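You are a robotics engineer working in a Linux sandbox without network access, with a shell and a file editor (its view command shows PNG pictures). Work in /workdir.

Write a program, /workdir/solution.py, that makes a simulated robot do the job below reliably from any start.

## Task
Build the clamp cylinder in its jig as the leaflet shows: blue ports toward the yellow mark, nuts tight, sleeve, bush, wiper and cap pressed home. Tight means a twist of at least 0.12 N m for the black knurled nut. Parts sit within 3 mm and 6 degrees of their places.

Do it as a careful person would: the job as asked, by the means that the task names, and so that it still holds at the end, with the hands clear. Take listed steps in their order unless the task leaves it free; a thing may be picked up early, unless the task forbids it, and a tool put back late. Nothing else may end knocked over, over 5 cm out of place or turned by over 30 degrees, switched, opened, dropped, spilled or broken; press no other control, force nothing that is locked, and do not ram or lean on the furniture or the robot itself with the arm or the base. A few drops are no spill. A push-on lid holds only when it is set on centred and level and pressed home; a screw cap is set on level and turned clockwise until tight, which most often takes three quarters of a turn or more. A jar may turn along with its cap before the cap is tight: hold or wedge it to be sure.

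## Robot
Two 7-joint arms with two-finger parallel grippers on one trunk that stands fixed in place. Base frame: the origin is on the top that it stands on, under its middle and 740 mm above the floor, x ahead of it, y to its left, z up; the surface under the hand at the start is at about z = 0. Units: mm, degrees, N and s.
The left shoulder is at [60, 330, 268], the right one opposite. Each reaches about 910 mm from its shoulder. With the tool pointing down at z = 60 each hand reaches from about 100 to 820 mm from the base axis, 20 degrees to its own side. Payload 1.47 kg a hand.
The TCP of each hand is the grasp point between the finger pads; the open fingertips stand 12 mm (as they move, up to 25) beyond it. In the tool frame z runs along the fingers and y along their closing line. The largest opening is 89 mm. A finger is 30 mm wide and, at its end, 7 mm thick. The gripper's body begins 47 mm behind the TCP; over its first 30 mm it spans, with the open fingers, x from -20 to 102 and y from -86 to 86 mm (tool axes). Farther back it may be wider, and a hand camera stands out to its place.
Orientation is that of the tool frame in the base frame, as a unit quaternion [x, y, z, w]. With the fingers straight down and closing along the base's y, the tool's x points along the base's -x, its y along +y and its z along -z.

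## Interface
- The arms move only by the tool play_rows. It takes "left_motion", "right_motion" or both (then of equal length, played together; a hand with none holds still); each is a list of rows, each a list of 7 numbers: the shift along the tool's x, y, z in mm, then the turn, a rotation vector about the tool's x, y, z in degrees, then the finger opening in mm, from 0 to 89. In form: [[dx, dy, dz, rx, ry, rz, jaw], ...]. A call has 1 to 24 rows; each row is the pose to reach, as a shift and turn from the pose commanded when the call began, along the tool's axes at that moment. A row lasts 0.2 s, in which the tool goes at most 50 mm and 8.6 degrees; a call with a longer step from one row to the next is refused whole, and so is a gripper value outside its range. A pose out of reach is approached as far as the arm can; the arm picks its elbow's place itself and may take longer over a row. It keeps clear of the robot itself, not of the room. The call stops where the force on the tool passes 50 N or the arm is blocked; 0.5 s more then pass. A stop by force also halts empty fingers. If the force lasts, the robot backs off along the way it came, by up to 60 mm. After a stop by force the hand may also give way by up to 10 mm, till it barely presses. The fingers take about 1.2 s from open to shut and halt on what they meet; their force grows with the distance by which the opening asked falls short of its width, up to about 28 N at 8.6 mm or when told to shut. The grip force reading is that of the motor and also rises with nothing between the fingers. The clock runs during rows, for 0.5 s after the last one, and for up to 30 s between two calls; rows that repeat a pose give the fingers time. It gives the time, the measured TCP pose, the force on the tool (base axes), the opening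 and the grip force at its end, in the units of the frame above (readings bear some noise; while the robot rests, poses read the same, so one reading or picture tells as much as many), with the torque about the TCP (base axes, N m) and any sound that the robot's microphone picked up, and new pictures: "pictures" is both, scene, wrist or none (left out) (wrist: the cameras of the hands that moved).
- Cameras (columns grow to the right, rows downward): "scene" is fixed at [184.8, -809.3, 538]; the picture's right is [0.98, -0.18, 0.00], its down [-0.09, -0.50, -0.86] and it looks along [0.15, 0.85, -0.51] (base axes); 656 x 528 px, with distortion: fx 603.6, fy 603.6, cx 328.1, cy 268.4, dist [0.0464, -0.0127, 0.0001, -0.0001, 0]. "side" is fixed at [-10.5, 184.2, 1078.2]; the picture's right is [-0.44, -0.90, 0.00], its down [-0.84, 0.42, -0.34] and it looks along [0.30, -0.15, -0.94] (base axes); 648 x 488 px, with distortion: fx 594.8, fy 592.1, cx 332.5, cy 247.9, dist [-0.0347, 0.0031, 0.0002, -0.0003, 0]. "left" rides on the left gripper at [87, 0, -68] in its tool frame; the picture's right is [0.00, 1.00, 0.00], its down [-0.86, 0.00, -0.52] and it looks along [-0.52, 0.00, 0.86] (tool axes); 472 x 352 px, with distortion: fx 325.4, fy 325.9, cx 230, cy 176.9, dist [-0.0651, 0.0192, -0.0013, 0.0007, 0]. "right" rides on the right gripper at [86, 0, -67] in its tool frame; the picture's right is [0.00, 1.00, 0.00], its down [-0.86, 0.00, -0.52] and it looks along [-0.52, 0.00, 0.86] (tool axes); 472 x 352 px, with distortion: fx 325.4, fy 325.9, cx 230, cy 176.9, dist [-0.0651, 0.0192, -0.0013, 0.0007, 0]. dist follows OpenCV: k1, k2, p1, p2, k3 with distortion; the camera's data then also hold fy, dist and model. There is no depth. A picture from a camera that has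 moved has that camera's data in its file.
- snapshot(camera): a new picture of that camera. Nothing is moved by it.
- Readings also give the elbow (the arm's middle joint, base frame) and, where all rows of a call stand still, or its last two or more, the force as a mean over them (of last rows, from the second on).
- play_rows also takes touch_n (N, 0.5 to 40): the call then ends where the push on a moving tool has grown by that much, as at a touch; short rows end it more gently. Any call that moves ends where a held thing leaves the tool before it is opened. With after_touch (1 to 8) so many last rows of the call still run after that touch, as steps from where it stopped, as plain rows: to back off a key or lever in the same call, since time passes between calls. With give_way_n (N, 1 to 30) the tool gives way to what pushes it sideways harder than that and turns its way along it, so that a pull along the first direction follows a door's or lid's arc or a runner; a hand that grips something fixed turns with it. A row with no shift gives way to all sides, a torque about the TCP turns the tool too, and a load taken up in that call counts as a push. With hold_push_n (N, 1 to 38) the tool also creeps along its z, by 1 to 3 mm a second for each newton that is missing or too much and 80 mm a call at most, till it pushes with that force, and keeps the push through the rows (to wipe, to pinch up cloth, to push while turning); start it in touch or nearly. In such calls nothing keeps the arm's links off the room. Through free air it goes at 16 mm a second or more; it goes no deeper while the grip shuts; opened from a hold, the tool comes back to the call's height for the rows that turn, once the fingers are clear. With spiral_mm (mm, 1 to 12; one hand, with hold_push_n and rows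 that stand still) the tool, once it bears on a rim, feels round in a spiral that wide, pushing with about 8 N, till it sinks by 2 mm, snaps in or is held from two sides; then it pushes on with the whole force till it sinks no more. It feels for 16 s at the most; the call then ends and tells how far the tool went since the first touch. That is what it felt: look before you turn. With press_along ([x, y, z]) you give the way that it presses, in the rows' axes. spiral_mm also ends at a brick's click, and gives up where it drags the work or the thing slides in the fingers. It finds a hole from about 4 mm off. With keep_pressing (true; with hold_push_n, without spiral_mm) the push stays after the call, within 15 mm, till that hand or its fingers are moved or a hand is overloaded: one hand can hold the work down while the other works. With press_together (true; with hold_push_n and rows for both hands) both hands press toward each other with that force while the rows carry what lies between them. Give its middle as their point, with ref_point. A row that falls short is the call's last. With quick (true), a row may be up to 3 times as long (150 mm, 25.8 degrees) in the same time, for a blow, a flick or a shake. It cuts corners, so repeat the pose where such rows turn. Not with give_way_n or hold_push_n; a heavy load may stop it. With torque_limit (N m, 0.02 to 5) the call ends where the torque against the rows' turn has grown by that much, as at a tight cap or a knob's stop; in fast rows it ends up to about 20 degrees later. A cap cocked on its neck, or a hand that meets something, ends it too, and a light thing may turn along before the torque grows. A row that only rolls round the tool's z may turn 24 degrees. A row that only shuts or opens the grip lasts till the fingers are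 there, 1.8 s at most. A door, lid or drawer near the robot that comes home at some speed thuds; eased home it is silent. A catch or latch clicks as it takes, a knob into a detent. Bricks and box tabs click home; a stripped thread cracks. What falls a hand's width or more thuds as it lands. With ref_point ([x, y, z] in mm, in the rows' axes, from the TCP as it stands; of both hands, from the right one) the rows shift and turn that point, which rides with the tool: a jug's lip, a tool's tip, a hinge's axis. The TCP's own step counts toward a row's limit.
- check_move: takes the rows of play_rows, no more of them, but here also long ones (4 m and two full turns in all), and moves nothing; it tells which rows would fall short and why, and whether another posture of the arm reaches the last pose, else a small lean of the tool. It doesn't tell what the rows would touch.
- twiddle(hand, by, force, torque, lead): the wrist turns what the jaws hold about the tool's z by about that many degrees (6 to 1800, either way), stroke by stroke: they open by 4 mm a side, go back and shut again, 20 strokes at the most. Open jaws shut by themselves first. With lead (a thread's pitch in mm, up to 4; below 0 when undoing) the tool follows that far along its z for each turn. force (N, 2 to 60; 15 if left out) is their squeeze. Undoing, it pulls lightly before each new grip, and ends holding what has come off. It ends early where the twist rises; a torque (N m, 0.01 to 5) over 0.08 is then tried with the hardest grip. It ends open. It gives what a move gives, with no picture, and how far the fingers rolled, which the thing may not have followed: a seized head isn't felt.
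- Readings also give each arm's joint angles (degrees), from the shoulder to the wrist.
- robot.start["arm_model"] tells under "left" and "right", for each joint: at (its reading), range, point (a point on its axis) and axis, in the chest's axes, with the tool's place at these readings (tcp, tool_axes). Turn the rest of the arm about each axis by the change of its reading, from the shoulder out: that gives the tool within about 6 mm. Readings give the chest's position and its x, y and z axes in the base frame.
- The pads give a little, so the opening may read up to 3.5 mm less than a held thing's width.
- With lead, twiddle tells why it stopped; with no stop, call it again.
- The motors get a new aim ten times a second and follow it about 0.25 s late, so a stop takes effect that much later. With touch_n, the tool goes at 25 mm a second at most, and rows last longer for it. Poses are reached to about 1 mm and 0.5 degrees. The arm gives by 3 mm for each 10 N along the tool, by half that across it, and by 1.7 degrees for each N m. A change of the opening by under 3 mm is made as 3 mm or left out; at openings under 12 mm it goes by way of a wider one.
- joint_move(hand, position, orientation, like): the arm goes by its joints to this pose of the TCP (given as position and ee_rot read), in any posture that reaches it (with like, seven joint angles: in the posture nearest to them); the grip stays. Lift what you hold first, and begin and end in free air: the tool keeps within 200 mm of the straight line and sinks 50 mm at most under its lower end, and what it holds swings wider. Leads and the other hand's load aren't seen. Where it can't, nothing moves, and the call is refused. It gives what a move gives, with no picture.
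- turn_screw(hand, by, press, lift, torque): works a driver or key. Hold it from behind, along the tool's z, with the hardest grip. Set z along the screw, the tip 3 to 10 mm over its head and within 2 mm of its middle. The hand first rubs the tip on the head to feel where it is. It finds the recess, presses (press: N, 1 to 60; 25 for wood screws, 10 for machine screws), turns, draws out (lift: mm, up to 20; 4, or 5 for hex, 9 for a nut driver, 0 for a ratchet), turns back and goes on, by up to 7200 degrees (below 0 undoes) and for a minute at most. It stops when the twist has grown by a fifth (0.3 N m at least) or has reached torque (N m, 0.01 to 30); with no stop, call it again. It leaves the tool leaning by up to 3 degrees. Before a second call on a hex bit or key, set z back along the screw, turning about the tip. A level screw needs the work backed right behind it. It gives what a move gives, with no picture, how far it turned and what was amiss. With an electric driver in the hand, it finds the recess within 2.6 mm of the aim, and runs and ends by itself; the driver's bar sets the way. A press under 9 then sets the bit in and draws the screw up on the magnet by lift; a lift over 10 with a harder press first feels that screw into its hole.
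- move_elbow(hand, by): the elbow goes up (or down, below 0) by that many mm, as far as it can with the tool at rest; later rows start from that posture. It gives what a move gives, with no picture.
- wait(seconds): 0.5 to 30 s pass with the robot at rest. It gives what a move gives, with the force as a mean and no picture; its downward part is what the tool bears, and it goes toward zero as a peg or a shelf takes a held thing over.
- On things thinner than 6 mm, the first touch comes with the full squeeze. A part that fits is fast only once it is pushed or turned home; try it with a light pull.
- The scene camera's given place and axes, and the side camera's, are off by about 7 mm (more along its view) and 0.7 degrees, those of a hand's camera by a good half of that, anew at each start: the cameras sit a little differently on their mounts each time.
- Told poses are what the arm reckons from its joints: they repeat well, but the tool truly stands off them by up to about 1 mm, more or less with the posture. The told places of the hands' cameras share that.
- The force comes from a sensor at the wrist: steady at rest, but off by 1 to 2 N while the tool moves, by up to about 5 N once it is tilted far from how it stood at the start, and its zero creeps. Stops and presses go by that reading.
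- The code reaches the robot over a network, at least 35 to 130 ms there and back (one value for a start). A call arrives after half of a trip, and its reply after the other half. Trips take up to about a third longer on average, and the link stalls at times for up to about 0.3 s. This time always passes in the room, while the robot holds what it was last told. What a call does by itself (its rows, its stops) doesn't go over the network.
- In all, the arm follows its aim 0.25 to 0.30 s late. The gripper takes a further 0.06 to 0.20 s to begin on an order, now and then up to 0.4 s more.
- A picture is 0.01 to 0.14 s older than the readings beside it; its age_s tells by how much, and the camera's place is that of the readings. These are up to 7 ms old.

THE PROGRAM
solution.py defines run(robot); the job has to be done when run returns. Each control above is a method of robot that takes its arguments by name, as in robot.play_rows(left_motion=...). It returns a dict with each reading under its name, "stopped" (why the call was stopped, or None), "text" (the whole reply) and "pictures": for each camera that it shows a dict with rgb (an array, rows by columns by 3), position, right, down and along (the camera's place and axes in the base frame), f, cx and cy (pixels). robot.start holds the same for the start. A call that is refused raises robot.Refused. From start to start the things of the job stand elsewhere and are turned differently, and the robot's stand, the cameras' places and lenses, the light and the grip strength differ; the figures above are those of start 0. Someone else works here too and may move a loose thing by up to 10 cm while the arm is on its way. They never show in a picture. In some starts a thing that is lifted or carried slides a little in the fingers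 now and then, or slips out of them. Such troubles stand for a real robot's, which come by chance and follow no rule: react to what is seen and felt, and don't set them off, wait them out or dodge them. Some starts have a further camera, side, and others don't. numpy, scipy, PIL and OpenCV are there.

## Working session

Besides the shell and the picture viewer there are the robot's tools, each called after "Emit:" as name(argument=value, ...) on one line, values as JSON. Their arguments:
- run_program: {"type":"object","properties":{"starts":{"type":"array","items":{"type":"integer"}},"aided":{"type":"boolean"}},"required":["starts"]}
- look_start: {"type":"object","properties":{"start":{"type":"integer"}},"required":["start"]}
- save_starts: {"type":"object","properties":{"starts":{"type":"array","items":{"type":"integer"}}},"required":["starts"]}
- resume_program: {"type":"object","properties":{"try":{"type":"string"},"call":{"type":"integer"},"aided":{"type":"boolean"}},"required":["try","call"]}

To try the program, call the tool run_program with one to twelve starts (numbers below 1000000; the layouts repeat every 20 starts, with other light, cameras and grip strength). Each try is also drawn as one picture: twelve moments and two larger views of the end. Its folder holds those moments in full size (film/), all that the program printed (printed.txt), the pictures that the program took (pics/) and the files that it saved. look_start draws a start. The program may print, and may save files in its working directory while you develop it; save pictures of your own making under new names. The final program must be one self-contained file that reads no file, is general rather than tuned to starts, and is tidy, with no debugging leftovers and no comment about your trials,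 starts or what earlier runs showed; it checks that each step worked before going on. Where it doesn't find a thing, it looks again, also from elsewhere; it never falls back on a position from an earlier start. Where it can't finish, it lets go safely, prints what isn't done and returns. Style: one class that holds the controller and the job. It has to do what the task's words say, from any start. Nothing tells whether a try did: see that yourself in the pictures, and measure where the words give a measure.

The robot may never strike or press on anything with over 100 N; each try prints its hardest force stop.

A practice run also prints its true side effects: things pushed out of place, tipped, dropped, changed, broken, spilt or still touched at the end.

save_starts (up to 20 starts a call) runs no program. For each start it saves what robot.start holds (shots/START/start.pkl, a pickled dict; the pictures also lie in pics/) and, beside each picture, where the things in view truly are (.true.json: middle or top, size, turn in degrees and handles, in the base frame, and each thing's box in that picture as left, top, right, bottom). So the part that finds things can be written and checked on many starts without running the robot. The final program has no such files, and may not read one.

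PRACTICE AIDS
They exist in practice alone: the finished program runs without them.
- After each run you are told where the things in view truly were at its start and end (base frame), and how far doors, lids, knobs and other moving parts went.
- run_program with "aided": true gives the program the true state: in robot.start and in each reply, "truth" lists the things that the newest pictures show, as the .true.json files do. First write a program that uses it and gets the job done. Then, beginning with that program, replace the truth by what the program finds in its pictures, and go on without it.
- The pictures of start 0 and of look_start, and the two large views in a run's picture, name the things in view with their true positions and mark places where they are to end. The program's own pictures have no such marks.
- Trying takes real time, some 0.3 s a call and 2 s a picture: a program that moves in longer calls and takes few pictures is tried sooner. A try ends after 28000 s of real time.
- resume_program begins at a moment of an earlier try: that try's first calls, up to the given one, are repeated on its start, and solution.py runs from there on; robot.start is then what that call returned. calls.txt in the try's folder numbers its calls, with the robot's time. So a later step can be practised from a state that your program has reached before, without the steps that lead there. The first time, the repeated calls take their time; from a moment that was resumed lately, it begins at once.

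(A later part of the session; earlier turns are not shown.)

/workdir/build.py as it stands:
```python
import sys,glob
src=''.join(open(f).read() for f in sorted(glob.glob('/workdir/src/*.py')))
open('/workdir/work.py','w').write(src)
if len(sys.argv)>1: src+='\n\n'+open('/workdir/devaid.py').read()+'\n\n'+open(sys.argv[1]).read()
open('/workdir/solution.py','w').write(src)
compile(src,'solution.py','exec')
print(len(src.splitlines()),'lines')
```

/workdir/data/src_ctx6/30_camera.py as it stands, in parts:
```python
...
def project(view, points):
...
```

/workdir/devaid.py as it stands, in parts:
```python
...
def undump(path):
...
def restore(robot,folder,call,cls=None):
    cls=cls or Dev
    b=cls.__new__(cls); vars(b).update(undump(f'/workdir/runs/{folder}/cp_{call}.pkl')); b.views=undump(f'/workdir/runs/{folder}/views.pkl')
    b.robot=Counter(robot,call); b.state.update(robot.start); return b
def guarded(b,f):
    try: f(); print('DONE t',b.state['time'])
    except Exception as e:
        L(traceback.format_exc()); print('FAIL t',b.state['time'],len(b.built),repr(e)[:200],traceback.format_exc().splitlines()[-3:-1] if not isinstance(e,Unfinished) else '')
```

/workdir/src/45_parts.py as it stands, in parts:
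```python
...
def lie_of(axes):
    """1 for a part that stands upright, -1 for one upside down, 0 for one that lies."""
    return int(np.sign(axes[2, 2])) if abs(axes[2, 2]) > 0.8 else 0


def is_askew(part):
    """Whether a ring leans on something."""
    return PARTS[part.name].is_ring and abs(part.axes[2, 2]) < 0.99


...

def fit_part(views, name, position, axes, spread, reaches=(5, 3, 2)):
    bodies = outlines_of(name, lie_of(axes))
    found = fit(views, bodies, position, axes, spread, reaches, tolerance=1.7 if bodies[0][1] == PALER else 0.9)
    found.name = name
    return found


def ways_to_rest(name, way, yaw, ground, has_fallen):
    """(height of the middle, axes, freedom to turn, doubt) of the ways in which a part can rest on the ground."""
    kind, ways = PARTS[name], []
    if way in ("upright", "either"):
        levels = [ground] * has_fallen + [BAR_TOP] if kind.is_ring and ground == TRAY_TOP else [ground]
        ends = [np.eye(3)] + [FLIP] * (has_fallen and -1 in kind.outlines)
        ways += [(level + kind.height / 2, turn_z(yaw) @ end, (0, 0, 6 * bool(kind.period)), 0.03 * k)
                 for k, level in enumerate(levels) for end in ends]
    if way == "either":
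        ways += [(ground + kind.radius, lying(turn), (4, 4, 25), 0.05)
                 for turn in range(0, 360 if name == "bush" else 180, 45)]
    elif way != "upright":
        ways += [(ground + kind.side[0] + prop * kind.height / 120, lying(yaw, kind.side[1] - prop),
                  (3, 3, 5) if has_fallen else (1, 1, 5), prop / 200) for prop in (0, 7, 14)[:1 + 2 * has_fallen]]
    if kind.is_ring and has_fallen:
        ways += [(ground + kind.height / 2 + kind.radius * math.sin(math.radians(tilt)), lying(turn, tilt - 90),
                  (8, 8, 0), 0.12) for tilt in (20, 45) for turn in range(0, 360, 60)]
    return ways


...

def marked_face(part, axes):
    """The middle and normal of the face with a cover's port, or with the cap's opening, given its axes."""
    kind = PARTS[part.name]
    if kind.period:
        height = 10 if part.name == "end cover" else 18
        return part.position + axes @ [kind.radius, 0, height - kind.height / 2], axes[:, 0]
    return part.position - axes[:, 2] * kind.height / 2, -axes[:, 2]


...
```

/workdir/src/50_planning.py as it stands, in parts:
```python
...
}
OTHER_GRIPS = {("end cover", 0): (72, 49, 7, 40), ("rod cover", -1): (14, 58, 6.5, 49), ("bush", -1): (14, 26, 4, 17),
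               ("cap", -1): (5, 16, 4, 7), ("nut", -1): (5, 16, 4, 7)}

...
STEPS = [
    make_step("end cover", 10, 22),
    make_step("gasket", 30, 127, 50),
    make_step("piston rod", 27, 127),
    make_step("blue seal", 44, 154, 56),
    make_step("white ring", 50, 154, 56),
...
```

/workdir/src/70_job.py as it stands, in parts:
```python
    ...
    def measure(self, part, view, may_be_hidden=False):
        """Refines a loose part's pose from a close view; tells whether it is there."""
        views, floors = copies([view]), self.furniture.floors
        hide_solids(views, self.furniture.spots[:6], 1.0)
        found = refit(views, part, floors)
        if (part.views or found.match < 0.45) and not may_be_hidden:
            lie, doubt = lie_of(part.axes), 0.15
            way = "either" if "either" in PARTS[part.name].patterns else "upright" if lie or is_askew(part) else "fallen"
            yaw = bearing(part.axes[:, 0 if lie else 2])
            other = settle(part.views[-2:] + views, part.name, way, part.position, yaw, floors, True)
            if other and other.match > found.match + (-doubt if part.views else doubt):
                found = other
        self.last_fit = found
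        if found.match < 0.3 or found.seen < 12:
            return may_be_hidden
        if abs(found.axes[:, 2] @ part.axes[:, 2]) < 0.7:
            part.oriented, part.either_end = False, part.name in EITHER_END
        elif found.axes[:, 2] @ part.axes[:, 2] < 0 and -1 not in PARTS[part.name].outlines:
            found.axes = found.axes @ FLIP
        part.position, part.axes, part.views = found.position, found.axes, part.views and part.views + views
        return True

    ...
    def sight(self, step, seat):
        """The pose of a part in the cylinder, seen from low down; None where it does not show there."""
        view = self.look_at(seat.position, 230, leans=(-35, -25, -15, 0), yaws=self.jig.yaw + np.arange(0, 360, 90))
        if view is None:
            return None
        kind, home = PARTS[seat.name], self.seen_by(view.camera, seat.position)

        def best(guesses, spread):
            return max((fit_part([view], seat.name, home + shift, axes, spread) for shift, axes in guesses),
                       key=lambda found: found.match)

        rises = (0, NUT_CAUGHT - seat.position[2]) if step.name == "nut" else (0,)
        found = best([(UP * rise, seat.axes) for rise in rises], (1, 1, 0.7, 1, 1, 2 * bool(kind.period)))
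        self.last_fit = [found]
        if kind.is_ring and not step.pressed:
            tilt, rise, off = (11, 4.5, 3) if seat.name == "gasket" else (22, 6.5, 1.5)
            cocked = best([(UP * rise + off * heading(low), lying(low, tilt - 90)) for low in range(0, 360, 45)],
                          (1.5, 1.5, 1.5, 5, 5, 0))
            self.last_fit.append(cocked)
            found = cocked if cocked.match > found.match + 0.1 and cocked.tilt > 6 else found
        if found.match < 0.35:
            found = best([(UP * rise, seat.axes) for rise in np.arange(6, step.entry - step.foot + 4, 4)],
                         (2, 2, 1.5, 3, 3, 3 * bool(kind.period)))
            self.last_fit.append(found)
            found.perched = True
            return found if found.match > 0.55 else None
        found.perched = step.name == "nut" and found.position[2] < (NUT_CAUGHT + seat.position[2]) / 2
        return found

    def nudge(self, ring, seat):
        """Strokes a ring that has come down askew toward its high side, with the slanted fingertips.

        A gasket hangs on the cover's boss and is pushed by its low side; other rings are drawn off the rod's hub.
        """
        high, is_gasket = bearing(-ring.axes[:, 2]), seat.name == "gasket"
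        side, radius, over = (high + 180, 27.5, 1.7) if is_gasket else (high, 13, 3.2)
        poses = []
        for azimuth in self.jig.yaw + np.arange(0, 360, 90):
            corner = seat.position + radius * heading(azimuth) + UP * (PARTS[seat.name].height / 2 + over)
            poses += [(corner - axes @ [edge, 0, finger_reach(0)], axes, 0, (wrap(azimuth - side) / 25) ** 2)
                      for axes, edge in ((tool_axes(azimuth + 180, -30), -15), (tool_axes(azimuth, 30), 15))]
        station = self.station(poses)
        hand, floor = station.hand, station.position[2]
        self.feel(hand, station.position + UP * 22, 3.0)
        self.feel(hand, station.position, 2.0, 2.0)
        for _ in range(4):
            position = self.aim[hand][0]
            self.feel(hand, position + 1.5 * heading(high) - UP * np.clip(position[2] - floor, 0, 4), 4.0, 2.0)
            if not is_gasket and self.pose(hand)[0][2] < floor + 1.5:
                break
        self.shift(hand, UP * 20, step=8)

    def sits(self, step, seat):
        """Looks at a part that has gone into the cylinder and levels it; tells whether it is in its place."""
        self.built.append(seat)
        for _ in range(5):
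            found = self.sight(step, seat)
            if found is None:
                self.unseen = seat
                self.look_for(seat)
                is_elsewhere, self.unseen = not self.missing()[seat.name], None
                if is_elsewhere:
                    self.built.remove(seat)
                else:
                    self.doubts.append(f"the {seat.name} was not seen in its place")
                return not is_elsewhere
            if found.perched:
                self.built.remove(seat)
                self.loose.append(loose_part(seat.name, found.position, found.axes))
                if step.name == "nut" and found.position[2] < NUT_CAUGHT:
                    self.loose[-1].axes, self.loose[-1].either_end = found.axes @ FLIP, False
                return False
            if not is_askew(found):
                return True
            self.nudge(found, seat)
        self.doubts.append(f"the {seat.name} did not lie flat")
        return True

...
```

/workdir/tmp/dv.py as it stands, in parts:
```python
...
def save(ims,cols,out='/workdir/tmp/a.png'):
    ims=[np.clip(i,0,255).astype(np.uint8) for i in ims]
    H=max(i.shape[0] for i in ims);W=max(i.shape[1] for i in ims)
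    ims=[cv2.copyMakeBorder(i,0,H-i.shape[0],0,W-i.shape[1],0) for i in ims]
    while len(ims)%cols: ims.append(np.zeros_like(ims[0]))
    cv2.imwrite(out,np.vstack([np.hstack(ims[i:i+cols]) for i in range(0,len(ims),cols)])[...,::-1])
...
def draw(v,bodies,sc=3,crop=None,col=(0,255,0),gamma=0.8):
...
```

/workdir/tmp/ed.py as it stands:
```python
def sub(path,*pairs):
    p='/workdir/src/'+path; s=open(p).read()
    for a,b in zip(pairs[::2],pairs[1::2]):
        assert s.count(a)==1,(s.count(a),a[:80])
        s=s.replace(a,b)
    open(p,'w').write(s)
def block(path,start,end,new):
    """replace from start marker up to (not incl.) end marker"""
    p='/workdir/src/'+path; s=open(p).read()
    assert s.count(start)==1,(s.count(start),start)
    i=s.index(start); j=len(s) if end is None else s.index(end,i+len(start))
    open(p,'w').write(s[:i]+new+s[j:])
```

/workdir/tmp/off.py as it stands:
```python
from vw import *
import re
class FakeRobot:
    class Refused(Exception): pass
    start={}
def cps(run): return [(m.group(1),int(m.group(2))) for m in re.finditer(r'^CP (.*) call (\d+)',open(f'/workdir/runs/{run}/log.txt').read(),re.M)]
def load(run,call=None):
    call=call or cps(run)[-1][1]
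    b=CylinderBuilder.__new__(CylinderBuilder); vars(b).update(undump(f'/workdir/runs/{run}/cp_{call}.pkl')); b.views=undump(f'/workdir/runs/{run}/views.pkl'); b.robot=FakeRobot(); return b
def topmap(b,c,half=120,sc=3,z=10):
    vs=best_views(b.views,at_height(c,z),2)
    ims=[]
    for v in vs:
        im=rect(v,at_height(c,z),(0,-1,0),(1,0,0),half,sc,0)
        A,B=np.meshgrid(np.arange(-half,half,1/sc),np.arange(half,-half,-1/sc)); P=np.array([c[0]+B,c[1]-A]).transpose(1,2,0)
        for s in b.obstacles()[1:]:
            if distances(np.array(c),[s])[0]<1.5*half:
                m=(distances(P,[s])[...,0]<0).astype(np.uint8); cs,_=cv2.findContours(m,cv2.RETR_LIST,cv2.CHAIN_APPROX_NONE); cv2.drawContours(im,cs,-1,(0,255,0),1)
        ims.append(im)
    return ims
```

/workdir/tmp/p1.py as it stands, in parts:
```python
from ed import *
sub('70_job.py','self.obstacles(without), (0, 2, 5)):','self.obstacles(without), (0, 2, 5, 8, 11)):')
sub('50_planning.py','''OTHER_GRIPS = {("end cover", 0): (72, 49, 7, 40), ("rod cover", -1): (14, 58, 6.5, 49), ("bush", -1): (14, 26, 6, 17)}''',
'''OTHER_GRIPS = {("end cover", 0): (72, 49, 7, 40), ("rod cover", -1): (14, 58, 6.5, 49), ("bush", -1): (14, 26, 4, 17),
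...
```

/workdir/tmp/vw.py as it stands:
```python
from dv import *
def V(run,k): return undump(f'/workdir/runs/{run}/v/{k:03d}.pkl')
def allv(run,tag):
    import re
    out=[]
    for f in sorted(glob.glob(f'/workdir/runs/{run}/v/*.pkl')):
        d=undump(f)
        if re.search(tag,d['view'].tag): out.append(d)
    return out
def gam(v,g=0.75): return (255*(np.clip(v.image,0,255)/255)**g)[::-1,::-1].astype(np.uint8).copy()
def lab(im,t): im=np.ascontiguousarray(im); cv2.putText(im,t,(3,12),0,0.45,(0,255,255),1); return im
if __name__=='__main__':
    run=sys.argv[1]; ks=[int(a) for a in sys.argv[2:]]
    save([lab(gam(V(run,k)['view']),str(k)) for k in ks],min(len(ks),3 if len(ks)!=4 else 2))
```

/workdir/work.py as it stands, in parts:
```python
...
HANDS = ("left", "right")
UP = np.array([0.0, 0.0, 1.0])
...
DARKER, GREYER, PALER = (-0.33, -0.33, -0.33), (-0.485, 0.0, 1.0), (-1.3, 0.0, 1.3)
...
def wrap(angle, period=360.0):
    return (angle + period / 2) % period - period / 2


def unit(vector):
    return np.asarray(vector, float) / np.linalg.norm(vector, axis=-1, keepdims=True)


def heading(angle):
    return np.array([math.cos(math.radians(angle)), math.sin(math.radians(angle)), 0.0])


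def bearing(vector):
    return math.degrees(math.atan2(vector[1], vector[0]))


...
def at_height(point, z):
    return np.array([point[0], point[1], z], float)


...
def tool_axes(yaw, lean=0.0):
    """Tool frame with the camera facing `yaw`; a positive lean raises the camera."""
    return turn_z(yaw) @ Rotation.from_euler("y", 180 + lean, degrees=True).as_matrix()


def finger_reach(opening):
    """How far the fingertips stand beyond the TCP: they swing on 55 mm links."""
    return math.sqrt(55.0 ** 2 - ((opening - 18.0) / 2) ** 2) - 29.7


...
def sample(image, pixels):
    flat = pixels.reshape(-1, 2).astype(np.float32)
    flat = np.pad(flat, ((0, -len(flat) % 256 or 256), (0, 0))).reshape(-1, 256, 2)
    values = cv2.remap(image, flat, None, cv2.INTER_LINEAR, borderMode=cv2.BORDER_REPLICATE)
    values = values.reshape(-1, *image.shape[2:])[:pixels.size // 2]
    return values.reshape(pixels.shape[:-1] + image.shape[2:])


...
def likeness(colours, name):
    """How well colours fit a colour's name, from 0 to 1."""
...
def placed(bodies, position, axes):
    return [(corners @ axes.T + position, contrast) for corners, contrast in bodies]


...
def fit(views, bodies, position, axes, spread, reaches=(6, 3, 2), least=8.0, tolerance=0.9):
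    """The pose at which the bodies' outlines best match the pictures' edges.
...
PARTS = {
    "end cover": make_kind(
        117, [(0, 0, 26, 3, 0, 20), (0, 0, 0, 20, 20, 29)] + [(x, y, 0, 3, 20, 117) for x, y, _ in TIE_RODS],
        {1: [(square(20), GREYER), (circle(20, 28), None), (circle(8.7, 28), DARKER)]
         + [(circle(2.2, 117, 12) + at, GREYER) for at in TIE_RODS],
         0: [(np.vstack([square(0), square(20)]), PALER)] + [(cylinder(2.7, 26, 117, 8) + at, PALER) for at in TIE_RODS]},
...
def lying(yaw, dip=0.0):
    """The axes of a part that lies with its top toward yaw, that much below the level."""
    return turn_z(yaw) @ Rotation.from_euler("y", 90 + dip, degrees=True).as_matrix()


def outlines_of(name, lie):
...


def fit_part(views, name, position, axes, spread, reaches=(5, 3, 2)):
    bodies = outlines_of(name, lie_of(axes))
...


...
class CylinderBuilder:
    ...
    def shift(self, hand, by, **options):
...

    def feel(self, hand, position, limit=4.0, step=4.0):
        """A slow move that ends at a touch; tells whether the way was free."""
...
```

```bash
cd /workdir/tmp && cat > t29.py <<'EOF'
from off import *
ims=[]
for k in (24,25,27,31):
    d=V('049_start0',k); v=d['view']; T=[t for t in v.truth if t['name']=='piston rod'][0]; print(T)
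    p=[p for p in d['loose'] if p.name=='piston rod'][0]
    f=fit_part([v],'piston rod',at_height(p.position,13),lying(bearing(p.axes[:,2]),7),(3,3,.7,3,3,10),(8,4,2))
    print(k,f.position,f.axes[:,2],f.match,f.seen)
    ims.append(draw(v,placed(outlines_of('piston rod',0),f.position,f.axes),2)[100:,100:850])
save(ims,2)
EOF
python3 t29.py
```

```text
{'name': 'piston rod', 'centre': [589.0, 384.0, 13.0], 'size': [39.0, 39.0, 127.0], 'yaw': 77.0, 'tilt': 97, 'foot_top_z': [-18.0, 44.0]}
24 [589.45 385.05  13.11] [ 0.97 -0.19 -0.16] 0.44086021505376344 181
{'name': 'piston rod', 'centre': [589.0, 384.0, 13.0], 'size': [39.0, 39.0, 127.0], 'yaw': 77.0, 'tilt': 97, 'foot_top_z': [-18.0, 44.0]}
25 [589.34 385.47  12.87] [ 0.97 -0.22 -0.14] 0.2802547770700637 152
{'name': 'piston rod', 'centre': [589.0, 384.0, 13.0], 'size': [39.0, 39.0, 127.0], 'yaw': 77.0, 'tilt': 97, 'foot_top_z': [-18.0, 44.0]}
27 [589.74 383.61  12.94] [ 0.97 -0.18 -0.14] 0.31901840490797545 158
{'name': 'piston rod', 'centre': [704.0, 350.0, 13.0], 'size': [39.0, 39.0, 127.0], 'yaw': 63.0, 'tilt': 98, 'foot_top_z': [-22.0, 49.0]}
31 [703.98 349.89  12.89] [ 0.92 -0.35 -0.15] 0.37714285714285717 170
```

View /workdir/tmp/a.png

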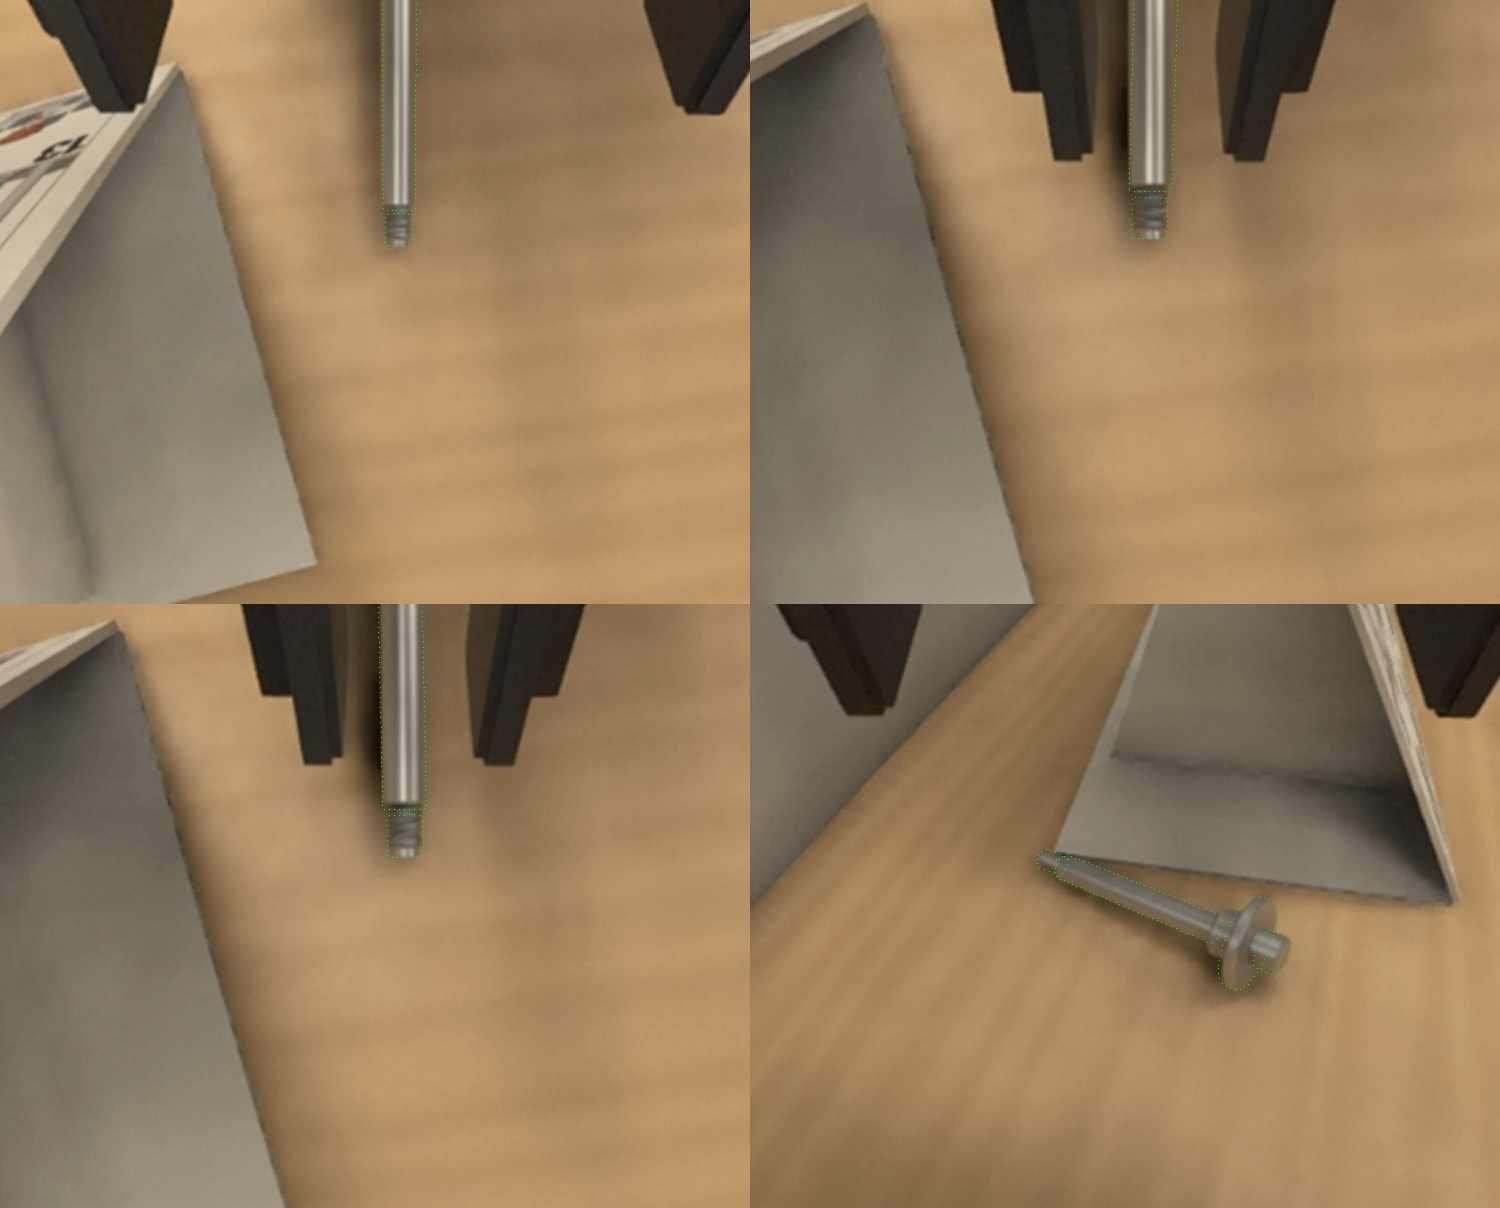

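```bash
cd /workdir/tmp && cat > t30.py <<'EOF'
from off import *
import glob
runs=[r.split('/')[-1] for r in sorted(glob.glob('/workdir/runs/049_*'))]
ims=[]
for run in runs:
    for m in re.finditer(r'SIGHT (.*) v (\d+) (.*)',open(f'/workdir/runs/{run}/log.txt').read()):
        name,k=m.group(1),int(m.group(2))
        if name not in('gasket','wiper','sleeve','bush','piston plate'): continue
        d=V(run,k); v=d['view']; s=d['built'][-1]; home=s.position+d['jig_by'][v.camera]-d['jig'].middle
        c=project(v,home[None])[0].astype(int)
        im=draw(v,placed(outlines_of(name,1),home,s.axes),2,col=(0,255,0))[::-1,::-1]
        im=im[max(0,2*c[1]-90):2*c[1]+90,max(0,2*c[0]-110):2*c[0]+110][::-1,::-1]
        ims.append(lab(im,f'{run[-2:]} {k} {m.group(3)[:5]}'))
save(ims,6)
EOF
python3 t30.py; sed -n 1,35p ../src/10_head.py; sed -n 55,94p ../src/30_camera.py
```

```text
"""Builds the clamp cylinder in its jig, in the order of the leaflet.

Lengths are in mm, angles in degrees, forces in N, all in the robot's base frame.
"""
import itertools
import math
from types import SimpleNamespace

import cv2
import numpy as np
from scipy import ndimage
from scipy.optimize import least_squares
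from scipy.spatial.transform import Rotation

HANDS = ("left", "right")
UP = np.array([0.0, 0.0, 1.0])
FLIP = np.diag([1.0, -1.0, -1.0])  # turns a part end over end
OPEN = 89.0
WOOD = np.array([165.0, 125.0, 80.0])  # pictures are balanced so that the bench has this colour
CAMERA_PLACE = np.array([87.0, 0.0, -68.0])  # in the tool frame
CAMERA_AIM = np.array([-0.46, 0.0, 0.888])  # a line of sight that passes clear of the fingers

# Contrasts: weights on red, green and blue that rise from outside a shape to inside it.
DARKER, GREYER, PALER = (-0.33, -0.33, -0.33), (-0.485, 0.0, 1.0), (-1.3, 0.0, 1.3)

JIG_TOP = 10.0
TRAY_TOP = 18.0


class Record(SimpleNamespace):
    """Named values, compared by identity."""

    __eq__, __ne__, __hash__ = object.__eq__, object.__ne__, object.__hash__


    return r - g, b - g, np.log(np.maximum(colours, 0).max(-1) + 4) - math.log(WOOD[0] + 4)


def bench_colour(view):
    """The bench's colour as this camera sees it, or None where it hardly shows."""
    grid = box(np.arange(50, 750, 10), np.arange(-700, 700, 10), [0])
    pixels = project(view, grid)
    colours = sample(view.image, pixels[in_picture(view, pixels)])
    red, blue, _ = tones(colours)
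    wooden = (red > 0.1) & (red < 0.6) & (blue > -0.8) & (blue < -0.2) & (red - blue > 0.5)
    return np.median(colours[wooden], axis=0) if wooden.sum() > 100 else None


def ramp(value, start, end):
    return np.clip((value - start) / (end - start), 0, 1)


def likeness(colours, name):
    """How well colours fit a colour's name, from 0 to 1."""
    red, blue, light = tones(colours)
    neutral = ramp(blue - red, -0.48, -0.28) * ramp(blue - red, 0.3, 0.12) * ramp(red, -0.2, -0.1)
    return {
        "wood": lambda: ramp(blue - red, -0.35, -0.48) * ramp(red, 0.45, 0.36) * ramp(blue, -0.62, -0.5),
        "grey": lambda: neutral * ramp(light, -1.05, -0.8),
        "white": lambda: neutral * ramp(light, -0.25, 0),
        "dark": lambda: ramp(light, -0.7, -1.05) * ramp(np.abs(red) + np.abs(blue), 0.55, 0.35),
        "shadow": lambda: ramp(light, -0.45, -0.9),
        "blue": lambda: ramp(blue, 0.05, 0.25) * ramp(red, 0.1, -0.1),
        "green": lambda: ramp(red, -0.1, -0.3) * ramp(blue, 0, -0.2),
        "brass": lambda: ramp(blue, -0.5, -0.7) * ramp(red, 0.48, 0.36),
        "bronze": lambda: ramp(red, 0.33, 0.48) * ramp(blue, -0.22, -0.36),
        "red": lambda: ramp(red, 0.6, 0.85) * ramp(blue, -0.4, -0.28),
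        "yellow": lambda: ramp(blue, -0.7, -0.9) * ramp(np.abs(red - 0.22), 0.33, 0.23) * (light > -0.9),
        "maroon": lambda: ramp(np.abs(red - 0.62), 0.42, 0.32) * (blue > -0.25) * (np.abs(light + 0.75) < 0.65),
        "cream": lambda: ramp(red, 0.3, 0.2) * ramp(light, -0.6, -0.4),
    }[name]().astype(np.float32)


def blobs(mask, least):
    """The pixels of each connected patch of a mask."""
```

View /workdir/tmp/a.png

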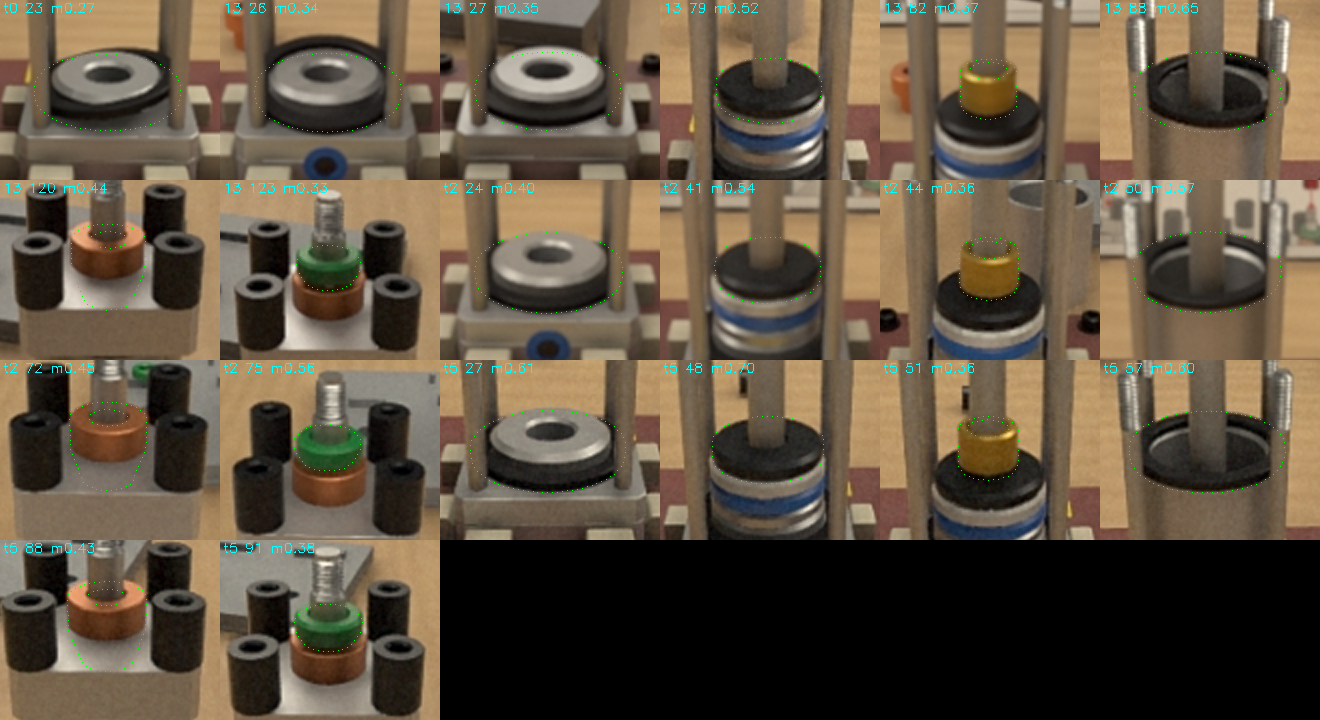

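```bash
cd /workdir/tmp && cat > t31.py <<'EOF'
from off import *
import glob,collections
runs=[r.split('/')[-1] for r in sorted(glob.glob('/workdir/runs/049_*'))]
COL={'gasket':'dark','blue seal':'blue','white ring':'white','piston plate':'dark','sleeve':'brass','bush':'bronze','wiper':'green','cap':'red','nut':'dark'}
def test(v,name,home,axes):
    k=PARTS[name]
    f=fit_part([v],name,home,axes,(1,1,.7,1,1,2*bool(k.period)))
    c=-1
    if name in COL:
        az=bearing(v.origin-home)
        P=np.array([f.position+(k.radius-0.5)*heading(az+t)+UP*k.height*z for t in range(-24,25,8) for z in (0.15,0.25,0.35)])
        c=likeness(sample(v.image,project(v,P)),COL[name]).mean()
    return f'{f.match:.2f}/{c:.2f}'
R=collections.defaultdict(list)
for run in runs:
    last={}
    for m in re.finditer(r'SIGHT (.*) v (\d+) (.*)',open(f'/workdir/runs/{run}/log.txt').read()):
        d=V(run,int(m.group(2))); last[len(d['built'])-1]=d
    for i,d in last.items():
        v=d['view']; s=d['built'][-1]; off=d['jig_by'][v.camera]-d['jig'].middle
        R[i,s.name,'yes'].append(test(v,s.name,s.position+off+UP*6*(s.name=='nut'),s.axes))
        if i+1 in last:
            s=last[i+1]['built'][-1]
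            R[i+1,s.name,'no'].append(test(v,s.name,s.position+off+UP*6*(s.name=='nut'),s.axes))
for k in sorted(R): print(k,R[k])
EOF
python3 t31.py
```

```text
(0, 'end cover', 'yes') ['0.65/-1.00', '0.52/-1.00', '0.60/-1.00', '0.57/-1.00']
(1, 'gasket', 'no') ['0.10/0.00', '0.29/0.22', '0.16/0.00', '0.34/0.41']
(1, 'gasket', 'yes') ['0.30/0.98', '0.33/1.00', '0.41/1.00', '0.61/1.00']
(2, 'piston rod', 'no') ['0.53/-1.00', '0.07/-1.00', '0.05/-1.00']
(2, 'piston rod', 'yes') ['0.51/-1.00', '0.49/-1.00', '0.54/-1.00']
(3, 'blue seal', 'no') ['0.10/0.00', '0.08/0.00', '0.05/0.00']
(3, 'blue seal', 'yes') ['0.63/1.00', '0.20/0.37', '0.31/1.00']
(4, 'white ring', 'no') ['0.03/0.00', '0.14/0.00', '0.10/0.00']
(4, 'white ring', 'yes') ['0.76/0.08', '0.78/0.16', '0.77/0.00']
(5, 'piston plate', 'no') ['0.05/0.00', '0.13/0.01', '0.08/0.00']
(5, 'piston plate', 'yes') ['0.52/0.32', '0.51/1.00', '0.70/0.95']
(6, 'sleeve', 'no') ['0.05/0.00', '0.08/0.00', '0.06/0.00']
(6, 'sleeve', 'yes') ['0.37/0.15', '0.38/0.25', '0.36/0.28']
(7, 'barrel', 'no') ['0.06/-1.00', '0.04/-1.00', '0.08/-1.00']
(7, 'barrel', 'yes') ['0.59/-1.00', '0.54/-1.00', '0.59/-1.00']
(8, 'gasket', 'no') ['0.29/0.94', '0.31/0.99', '0.35/1.00']
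(8, 'gasket', 'yes') ['0.65/0.50', '0.57/0.93', '0.60/0.91']
(9, 'rod cover', 'no') ['0.17/-1.00', '0.19/-1.00', '0.15/-1.00']
(9, 'rod cover', 'yes') ['0.80/-1.00', '0.57/-1.00', '0.77/-1.00']
(10, 'nut', 'no') ['0.08/0.10', '0.17/0.04', '0.26/0.00']
(10, 'nut', 'yes') ['0.87/0.89', '0.80/0.88', '0.83/0.90']
(11, 'nut', 'no') ['0.00/0.00', '0.04/0.00', '0.00/0.00']
(11, 'nut', 'yes') ['0.71/0.50', '0.62/0.11', '0.88/0.90']
(12, 'nut', 'no') ['0.22/0.00', '0.04/0.00', '0.09/0.00']
(12, 'nut', 'yes') ['0.82/0.68', '0.87/0.82', '0.81/0.64']
(13, 'nut', 'no') ['0.16/0.56', '0.00/0.00', '0.12/0.00']
(13, 'nut', 'yes') ['0.80/0.57', '0.81/0.91', '0.79/0.49']
(14, 'bush', 'no') ['0.06/0.00', '0.02/0.00', '0.03/0.00']
(14, 'bush', 'yes') ['0.44/1.00', '0.45/1.00', '0.41/1.00']
(15, 'wiper', 'no') ['0.00/0.00', '0.00/0.00', '0.00/0.00']
(15, 'wiper', 'yes') ['0.35/1.00', '0.51/1.00', '0.40/1.00']
(16, 'cap', 'no') ['0.02/0.00', '0.02/0.00', '0.00/0.00']
(16, 'cap', 'yes') ['0.88/0.68', '0.86/0.86', '0.88/0.60']
```

```bash
cd /workdir/tmp && cat > p2.py <<'EOF'
from ed import *
block('70_job.py','    def nudge(self, ring, seat):','    def sits(self','''    def nudge(self, ring, seat):
        """Frees a ring that hangs askew on a boss: the slanted fingertips push its low side in and lift it a little."""
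        low, kind, is_gasket = bearing(ring.axes[:, 2]), PARTS[seat.name], seat.name == "gasket"
        poses = []
        for azimuth in self.jig.yaw + np.arange(0, 360, 90):
            corner = seat.position + (kind.radius + 6) * heading(azimuth) + UP * (2.5 if is_gasket else -1.5)
            poses += [(corner - axes @ [edge, 0, finger_reach(0)], axes, 0, (wrap(azimuth - low) / 25) ** 2)
                      for axes, edge in ((tool_axes(azimuth + 180, -30), -15), (tool_axes(azimuth, 30), 15))]
        station = self.station(poses)
        hand, inward = station.hand, -unit(at_height(station.position - seat.position, 0))
        self.feel(hand, station.position, 3.0)
        self.feel(hand, self.aim[hand][0] + 8.5 * inward, 2.0, 1.5)
        if not is_gasket:
            self.feel(hand, self.aim[hand][0] + 0.5 * inward + 8 * UP, 6.0, 1.5)
        self.shift(hand, -5 * inward, step=2.5)
        self.shift(hand, UP * 20, step=8)

''')
sub('70_job.py','if not is_askew(found):\n                return True','if found.tilt < 5:\n                return True',
'cocked.tilt > 6 else found','cocked.tilt > 5 else found',
'        if found.match < 0.35:\n            found = best','        if not shows_in_place(view, found):\n            found = best')
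sub('45_parts.py','def marked_face(part, axes):','''def shows_in_place(view, part):
    """Whether a part that was fitted in the cylinder is really there. Much of its outline is hidden."""
    if part.name != "gasket":
        return part.match > 0.25
    front = bearing(view.origin - part.position) + np.arange(-24, 25, 8)
    wall = np.array([part.position + 25.5 * heading(azimuth) + UP for azimuth in front])
    is_dark = likeness(sample(view.image, project(view, wall)), "dark").mean() > 0.7
    return part.match > 0.45 or (is_dark and part.position[2] < 60)  # the barrel's bore is dark by itself


def marked_face(part, axes):''')
# lying rod
sub('50_planning.py','''OTHER_GRIPS = {("end cover", 0): (72, 49, 7, 40), ("rod cover", -1): (14, 58, 6.5, 49), ("bush", -1): (14, 26, 4, 17),
               ("cap", -1): (5, 16, 4, 7), ("nut", -1): (5, 16, 4, 7)}''',
'''OTHER_GRIPS = {  # for parts that lie (0) or stand on their heads (-1)
    ("end cover", 0): (72, 49, 7, 40),
    ("piston rod", 0): (70, 12, 8, 0),
    ("rod cover", -1): (14, 58, 6.5, 49),
    ("bush", -1): (14, 26, 4, 17),
    ("cap", -1): (5, 16, 4, 7),
    ("nut", -1): (5, 16, 4, 7),
}''')
sub('70_job.py','''        if (part.views or found.match < 0.45) and not may_be_hidden:
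            lie, doubt = lie_of(part.axes), 0.15
''','''        lie, doubt = lie_of(part.axes), 0.15
        least = 0.2 if is_faint(part.name, lie) else 0.3
        if (part.views or found.match < least + 0.1) and not may_be_hidden:
''','if found.match < 0.3 or found.seen < 12:','if found.match < least or found.seen < 12:')
sub('45_parts.py','''def fit_part(views, name, position, axes, spread, reaches=(5, 3, 2)):
    bodies = outlines_of(name, lie_of(axes))
    found = fit(views, bodies, position, axes, spread, reaches, tolerance=1.7 if bodies[0][1] == PALER else 0.9)
''','''def is_faint(name, lie):
    """Whether the part shows as thin, shiny rods, whose edges are hard to make out."""
    return outlines_of(name, lie)[0][1] == PALER


def fit_part(views, name, position, axes, spread, reaches=(5, 3, 2)):
    lie = lie_of(axes)
    found = fit(views, outlines_of(name, lie), position, axes, spread, reaches,
                tolerance=1.7 if is_faint(name, lie) else 0.9)
''','for prop in (0, 7, 14)[:1 + 2 * has_fallen]]','for prop in props]',
'''    elif way != "upright":
''','''    elif way != "upright":
        props = (0, 7, 14) if has_fallen and name != "piston rod" else (0,)
''')
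EOF
python3 p2.py; grep -h "^CP white\|^CP piston rod" ../runs/049_*/log.txt; cat > e5.py <<'EOF'
def run(robot):
    import glob
    t=robot.start['time']
    for folder,call in (('049_start2',CALL2),('049_start5',CALL5)):
        b=restore(robot,folder,call)
        if abs(undump(f'/workdir/runs/{folder}/cp_{call}.pkl')['state']['time']-t)<3: break
    def f():
        seat=b.built.pop(); b.sits(STEPS[3],seat)
    guarded(b,f); print(open('log.txt').read())
EOF
```

```text
CP piston rod call 93 t 130.3
CP piston rod call 198 t 310.3
CP white ring call 324 t 506.3
CP piston rod call 108 t 161.7
CP white ring call 272 t 414.3
CP piston rod call 134 t 187.2
CP white ring call 274 t 392.5
```

```bash
cd /workdir && cat >> devaid.py <<'EOF'
def resume(robot,cls=None):
    """restores the checkpoint that fits robot.start"""
    import glob,re
    t=robot.start['time']
    for f in sorted(glob.glob('/workdir/runs/*/log.txt'))[::-1]:
        for m in re.finditer(r'^CP (.*) call (\d+) t ([\d.]+)',open(f).read(),re.M):
            if abs(float(m.group(3))-t)<6:
                folder=f.split('/')[-2]
                if not os.path.exists(f'/workdir/runs/{folder}/cp_{m.group(2)}.pkl'): continue
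                s=undump(f'/workdir/runs/{folder}/cp_{m.group(2)}.pkl')['state']
                if all(np.linalg.norm(np.array(s[h+'_position'])-robot.start[h+'_position'])<4 for h in HANDS):
                    print('resumed',folder,m.group(1),m.group(2)); return restore(robot,folder,int(m.group(2)),cls)
    raise RuntimeError('no checkpoint')
def tail(n=60,w=170):
    import re
    print('\n'.join(re.sub(r' T \[[^]]*\]','',re.sub(' +',' ',l))[:w] for l in open('log.txt').read().splitlines()[-n:]))
EOF
cat > tmp/e5.py <<'EOF'
def run(robot):
    b=resume(robot)
    def f():
        seat=b.built.pop(); b.sits(STEPS[3],seat)
    guarded(b,f); tail()
EOF
python3 build.py tmp/e5.py
```

```text
2303 lines
```

Emit:
resume_program(try="049_start2", call=272, aided=true)

```text
start 2: the program ran to its end; ended at 452 s after 21 calls; force stops 0; side effects: none; picture: runs/050_start2/film.png
truly, at the start (base frame, mm): end cover middle [244.0, -1.0, 59.0], turned 107.0 degrees; piston rod middle [620.0, 104.0, 13.0], turned 72.0 degrees; black gasket middle [417.0, 242.0, 28.0], turned -95.0 degrees; black gasket middle [410.0, 159.0, 28.0], turned -95.0 degrees; blue piston seal middle [327.0, 250.0, 29.0], turned -95.0 degrees; white guide ring middle [320.0, 167.0, 29.0], turned -95.0 degrees; dark piston plate middle [507.0, 234.0, 29.0], turned -95.0 degrees; cylinder barrel middle [371.0, -211.0, 28.0], turned 54.0 degrees; rod cover middle [512.0, -530.0, 14.0], turned -112.0 degrees; brass cushion sleeve middle [218.0, -254.0, 7.0], turned 168.0 degrees; bronze rod bush middle [196.0, -347.0, 12.0], turned 170.0 degrees; green wiper ring middle [370.0, -390.0, 30.0], turned -90.0 degrees; red thread cap middle [393.0, -109.0, 19.0],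 turned 90.0 degrees; black knurled nut middle [250.0, -317.0, 7.0], turned 144.0 degrees; black knurled nut middle [298.0, -192.0, 8.0], turned 34.0 degrees; black knurled nut middle [259.0, -152.0, 8.0], turned -161.0 degrees
truly, at the end (base frame, mm): end cover middle [400.0, -100.0, 69.0], turned -90.0 degrees; piston rod middle [401.0, -100.0, 91.0], turned 11.0 degrees; black gasket middle [417.0, 242.0, 28.0], turned -95.0 degrees; black gasket middle [400.0, -99.0, 32.0], turned 174.0 degrees; blue piston seal middle [400.0, -100.0, 47.0], turned -105.0 degrees; white guide ring middle [320.0, 167.0, 29.0], turned -95.0 degrees; dark piston plate middle [507.0, 234.0, 29.0], turned -95.0 degrees; cylinder barrel middle [371.0, -211.0, 28.0], turned 54.0 degrees; rod cover middle [512.0, -530.0, 14.0], turned -112.0 degrees; brass cushion sleeve middle [218.0, -254.0, 7.0], turned 168.0 degrees; bronze rod bush middle [196.0, -347.0, 12.0], turned 170.0 degrees; green wiper ring middle [370.0, -390.0, 30.0], turned -90.0 degrees; red thread cap middle [509.0, 29.0, 9.0], turned 75.0 degrees; black knurled nut middle [250.0, -317.0, 7.0], turned 144.0 degrees; black knurled nut middle [298.0, -192.0, 8.0], turned 34.0 degrees; black knurled nut middle [259.0, -152.0, 8.0], turned -161.0 degrees
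resumed 049_start2 white ring 272
DONE t 451.5
sits(blue seal, blue seal@[ 400.2 -100.2 47. ] z[0.0, 0.0, 1.0]) t414
 look 0 right blue se[-1.2, 0.2, 55.0]t25
 SIGHT blue seal v 0 m0.16 t0 [ 0.6 0.6 -0.3] | m0.74 t26 [-0.5 -0.2 6.7] true [-1.2 0.2 8. ] 25 -> (False, 26)
 nudge(blue seal@[ 399.7 -100.4 53.7] z[-0.43, -0.05, 0.9], blue seal@[ 400.2 -100.2 47. ] z[0.0, 0.0, 1.0]) t422
 station([[[ 451. -100.2 59.3],arr,0,48.27],[[ 451. -100.2 59.3],arr,0,48.27],[[400.3 -49.4 59.3],arr,0,14.84],[[400.3 -49.4 59.3],arr,0,14.84]]) t422
 station -> {position=[349.8 -99.9 59.3] opening=0 cost=0.38 hand=right} cpu0.1
 feel->True to [349.8 -99.9 59.3] t 436.7 [ 349.7 -100. 59.1] e [-0.1 -0.1 -0.2] F [0.3, -0.3, -0.3] w 0.0 
 feel->False to [ 358.3 -100. 59.3] t 439.9 [357.7 -99.5 59. ] e [-0.6 0.5 -0.3] F [-1.4, -1.1, -0.6] w 0.0 
 feel->True to [ 358.8 -100. 67.3] t 441.8 [358.7 -99.7 67.9] e [-0.1 0.3 0.6] F [-1.0, -0.8, -0.3] w 0.0 
 look 1 right blue se[-0.2, 0.2, 47.0]t0
 SIGHT blue seal v 1 m0.78 t1 [ 0.5 0.3 -0.3] | m0.32 t19 [0.8 2.4 5.8] true [-0.2 0.2 0. ] 0 -> (False, 1)
sits -> True cpu0.6
```

Emit:
resume_program(try="049_start5", call=274, aided=true)

```text
start 5: the program ran to its end; ended at 477 s after 52 calls; force stops 0; side effects: none; picture: runs/051_start5/film.png
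truly, at the start (base frame, mm): end cover middle [526.0, 271.0, 59.0], turned -13.0 degrees; piston rod middle [359.0, 232.0, 64.0], turned -166.0 degrees; black gasket middle [302.0, 472.0, 28.0], turned -105.0 degrees; black gasket middle [279.0, 391.0, 28.0], turned -105.0 degrees; blue piston seal middle [215.0, 496.0, 29.0], turned -105.0 degrees; white guide ring middle [192.0, 415.0, 29.0], turned -105.0 degrees; dark piston plate middle [388.0, 448.0, 29.0], turned -105.0 degrees; cylinder barrel middle [546.0, 29.0, 28.0], turned 17.0 degrees; rod cover middle [545.0, 120.0, 14.0], turned 3.0 degrees; brass cushion sleeve middle [229.0, -185.0, 7.0], turned -179.0 degrees; bronze rod bush middle [434.0, 225.0, 12.0], turned 30.0 degrees; green wiper ring middle [412.0, -209.0, 30.0], turned -116.0 degrees; red thread cap middle [342.0, -331.0, 9.0], turned -52.0 degrees; black knurled nut middle [211.0, 90.0, 8.0], turned 91.0 degrees; black knurled nut middle [304.0, -190.0, 8.0], turned 128.0 degrees; black knurled nut middle [409.0, 107.0, 18.0], turned -37.0 degrees
truly, at the end (base frame, mm): end cover middle [400.0, 100.0, 69.0], turned -90.0 degrees; piston rod middle [400.0, 99.0, 91.0], turned -155.0 degrees; black gasket middle [302.0, 472.0, 28.0], turned -105.0 degrees; black gasket middle [400.0, 100.0, 32.0], turned -90.0 degrees; blue piston seal middle [400.0, 99.0, 47.0], turned -123.0 degrees; white guide ring middle [192.0, 415.0, 29.0], turned -105.0 degrees; dark piston plate middle [388.0, 448.0, 29.0], turned -105.0 degrees; cylinder barrel middle [546.0, 29.0, 28.0], turned 17.0 degrees; rod cover middle [545.0, 120.0, 14.0], turned 3.0 degrees; brass cushion sleeve middle [229.0, -185.0, 7.0], turned -179.0 degrees; bronze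 rod bush middle [434.0, 225.0, 12.0], turned 30.0 degrees; green wiper ring middle [412.0, -209.0, 30.0], turned -116.0 degrees; red thread cap middle [342.0, -331.0, 9.0], turned -52.0 degrees; black knurled nut middle [211.0, 90.0, 8.0], turned 91.0 degrees; black knurled nut middle [304.0, -190.0, 8.0], turned 128.0 degrees; black knurled nut middle [253.0, -12.0, 7.0], turned -30.0 degrees
 v 0 m0.28 t0 [ 0.2 -1. 0.7] | m0.65 t25 [-0.5 1.3 7.9] true [-0.4 1.3 7. ] 25 -> (False, 25)
 nudge(blue seal@[399.9 101. 54.9] z[0.04, 0.42, 0.91], blue seal@[400.4 99.7 47. ] z[0.0, 0.0, 1.0]) t398
 station([[[451.1 99.8 59.3],arr,0,11.46],[[451.1 99.8 59.3],arr,0,11.46],[[400.3 150.5 59.3],arr,0,0.05],[[400.3 150.5 59.3],arr,0,0.05]]) t398
 station -> {position=[400.6 150.4 59.3] opening=0 cost=0.22 hand=left} cpu0.1
 feel->True to [400.6 150.4 59.3] t 411.0 [400.4 150. 59. ] e [-0.2 -0.4 -0.3] F [-0.4, -0.7, 1.5] w 0.0 
 feel->False to [400.5 141.9 59.3] t 413.9 [401. 142.8 59.2] e [ 0.5 0.9 -0.1] F [-1.0, 1.3, 1.2] w 0.0 
 feel->True to [400.5 141.4 67.3] t 415.7 [400.3 142. 67.6] e [-0.2 0.6 0.3] F [-0.3, -0.2, 1.2] w 0.0 
 look 1 left blue se[-0.4, -0.7, 52.0]t10
 SIGHT blue seal v 1 m0.22 t1 [-0.4 -0.7 0.7] | m0.46 t20 [-0.6 -1.8 7.4] true [-0.4 -0.7 5. ] 10 -> (False, 20)
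 nudge(blue seal@[399.8 97.9 54.4] z[0.14, -0.3, 0.94], blue seal@[400.4 99.7 47. ] z[0.0, 0.0, 1.0]) t423
 station([[[451.1 99.8 59.3],arr,0,6.78],[[451.1 99.8 59.3],arr,0,6.78],[[400.3 150.5 59.3],arr,0,38.48],[[400.3 150.5 59.3],arr,0,38.48]]) t423
 station -> {position=[400.7 48.9 59.3] opening=0 cost=1.02 hand=left} cpu0.1
 feel->True to [400.7 48.9 59.3] t 438.3 [400.8 49. 59.2] e [ 0.1 0.1 -0.1] F [0.5, 0.8, -0.3] w 0.0 
 feel->True to [400.6 57.4 59.3] t 440.0 [400.5 56.9 59.4] e [-0.1 -0.5 0.1] F [0.2, -0.3, -0.8] w 0.0 
 feel->True to [400.6 57.9 67.3] t 441.8 [400.3 57.6 66.8] e [-0.3 -0.3 -0.5] F [0.3, 0.4, -1.1] w 0.0 
 look 2 left blue se[-1.4, 0.3, 50.0]t8
 SIGHT blue seal v 2 m0.46 t1 [-1. 0.5 0.6] | m0.61 t18 [-0.7 0.7 5.1] true [-1.4 0.3 3. ] 8 -> (False, 18)
 nudge(blue seal@[399.7 100.4 52.1] z[0.06, 0.3, 0.95], blue seal@[400.4 99.7 47. ] z[0.0, 0.0, 1.0]) t450
 station([[[451.1 99.8 59.3],arr,0,10.04],[[451.1 99.8 59.3],arr,0,10.04],[[400.3 150.5 59.3],arr,0,0.19],[[400.3 150.5 59.3],arr,0,0.19]]) t450
 station -> {position=[400.6 150.4 59.3] opening=0 cost=0.36 hand=left} cpu0.1
 feel->True to [400.6 150.4 59.3] t 464.7 [400.8 150.3 59.4] e [ 0.2 -0.1 0.1] F [-0.6, -0.4, 1.7] w 0.0 
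 feel->False to [400.5 141.9 59.3] t 467.5 [400.7 143.2 59. ] e [ 0.3 0.8 -0.2] F [-1.0, 1.2, 1.5] w 0.0 
 feel->True to [400.4 141.9 67.2] t 469.2 [400.9 142. 67.4] e [0.5 0.1 0.2] F [-0.6, -0.4, 1.5] w 0.0 
 look 3 left blue se[-0.4, -0.7, 47.0]t0
 SIGHT blue seal v 3 m0.77 t1 [-0.4 -1.1 0.6] | m0.35 t16 [-0.9 1.1 4.7] true [-0.4 -0.7 0. ] 0 -> (False, 1)
sits -> True cpu1.3
```

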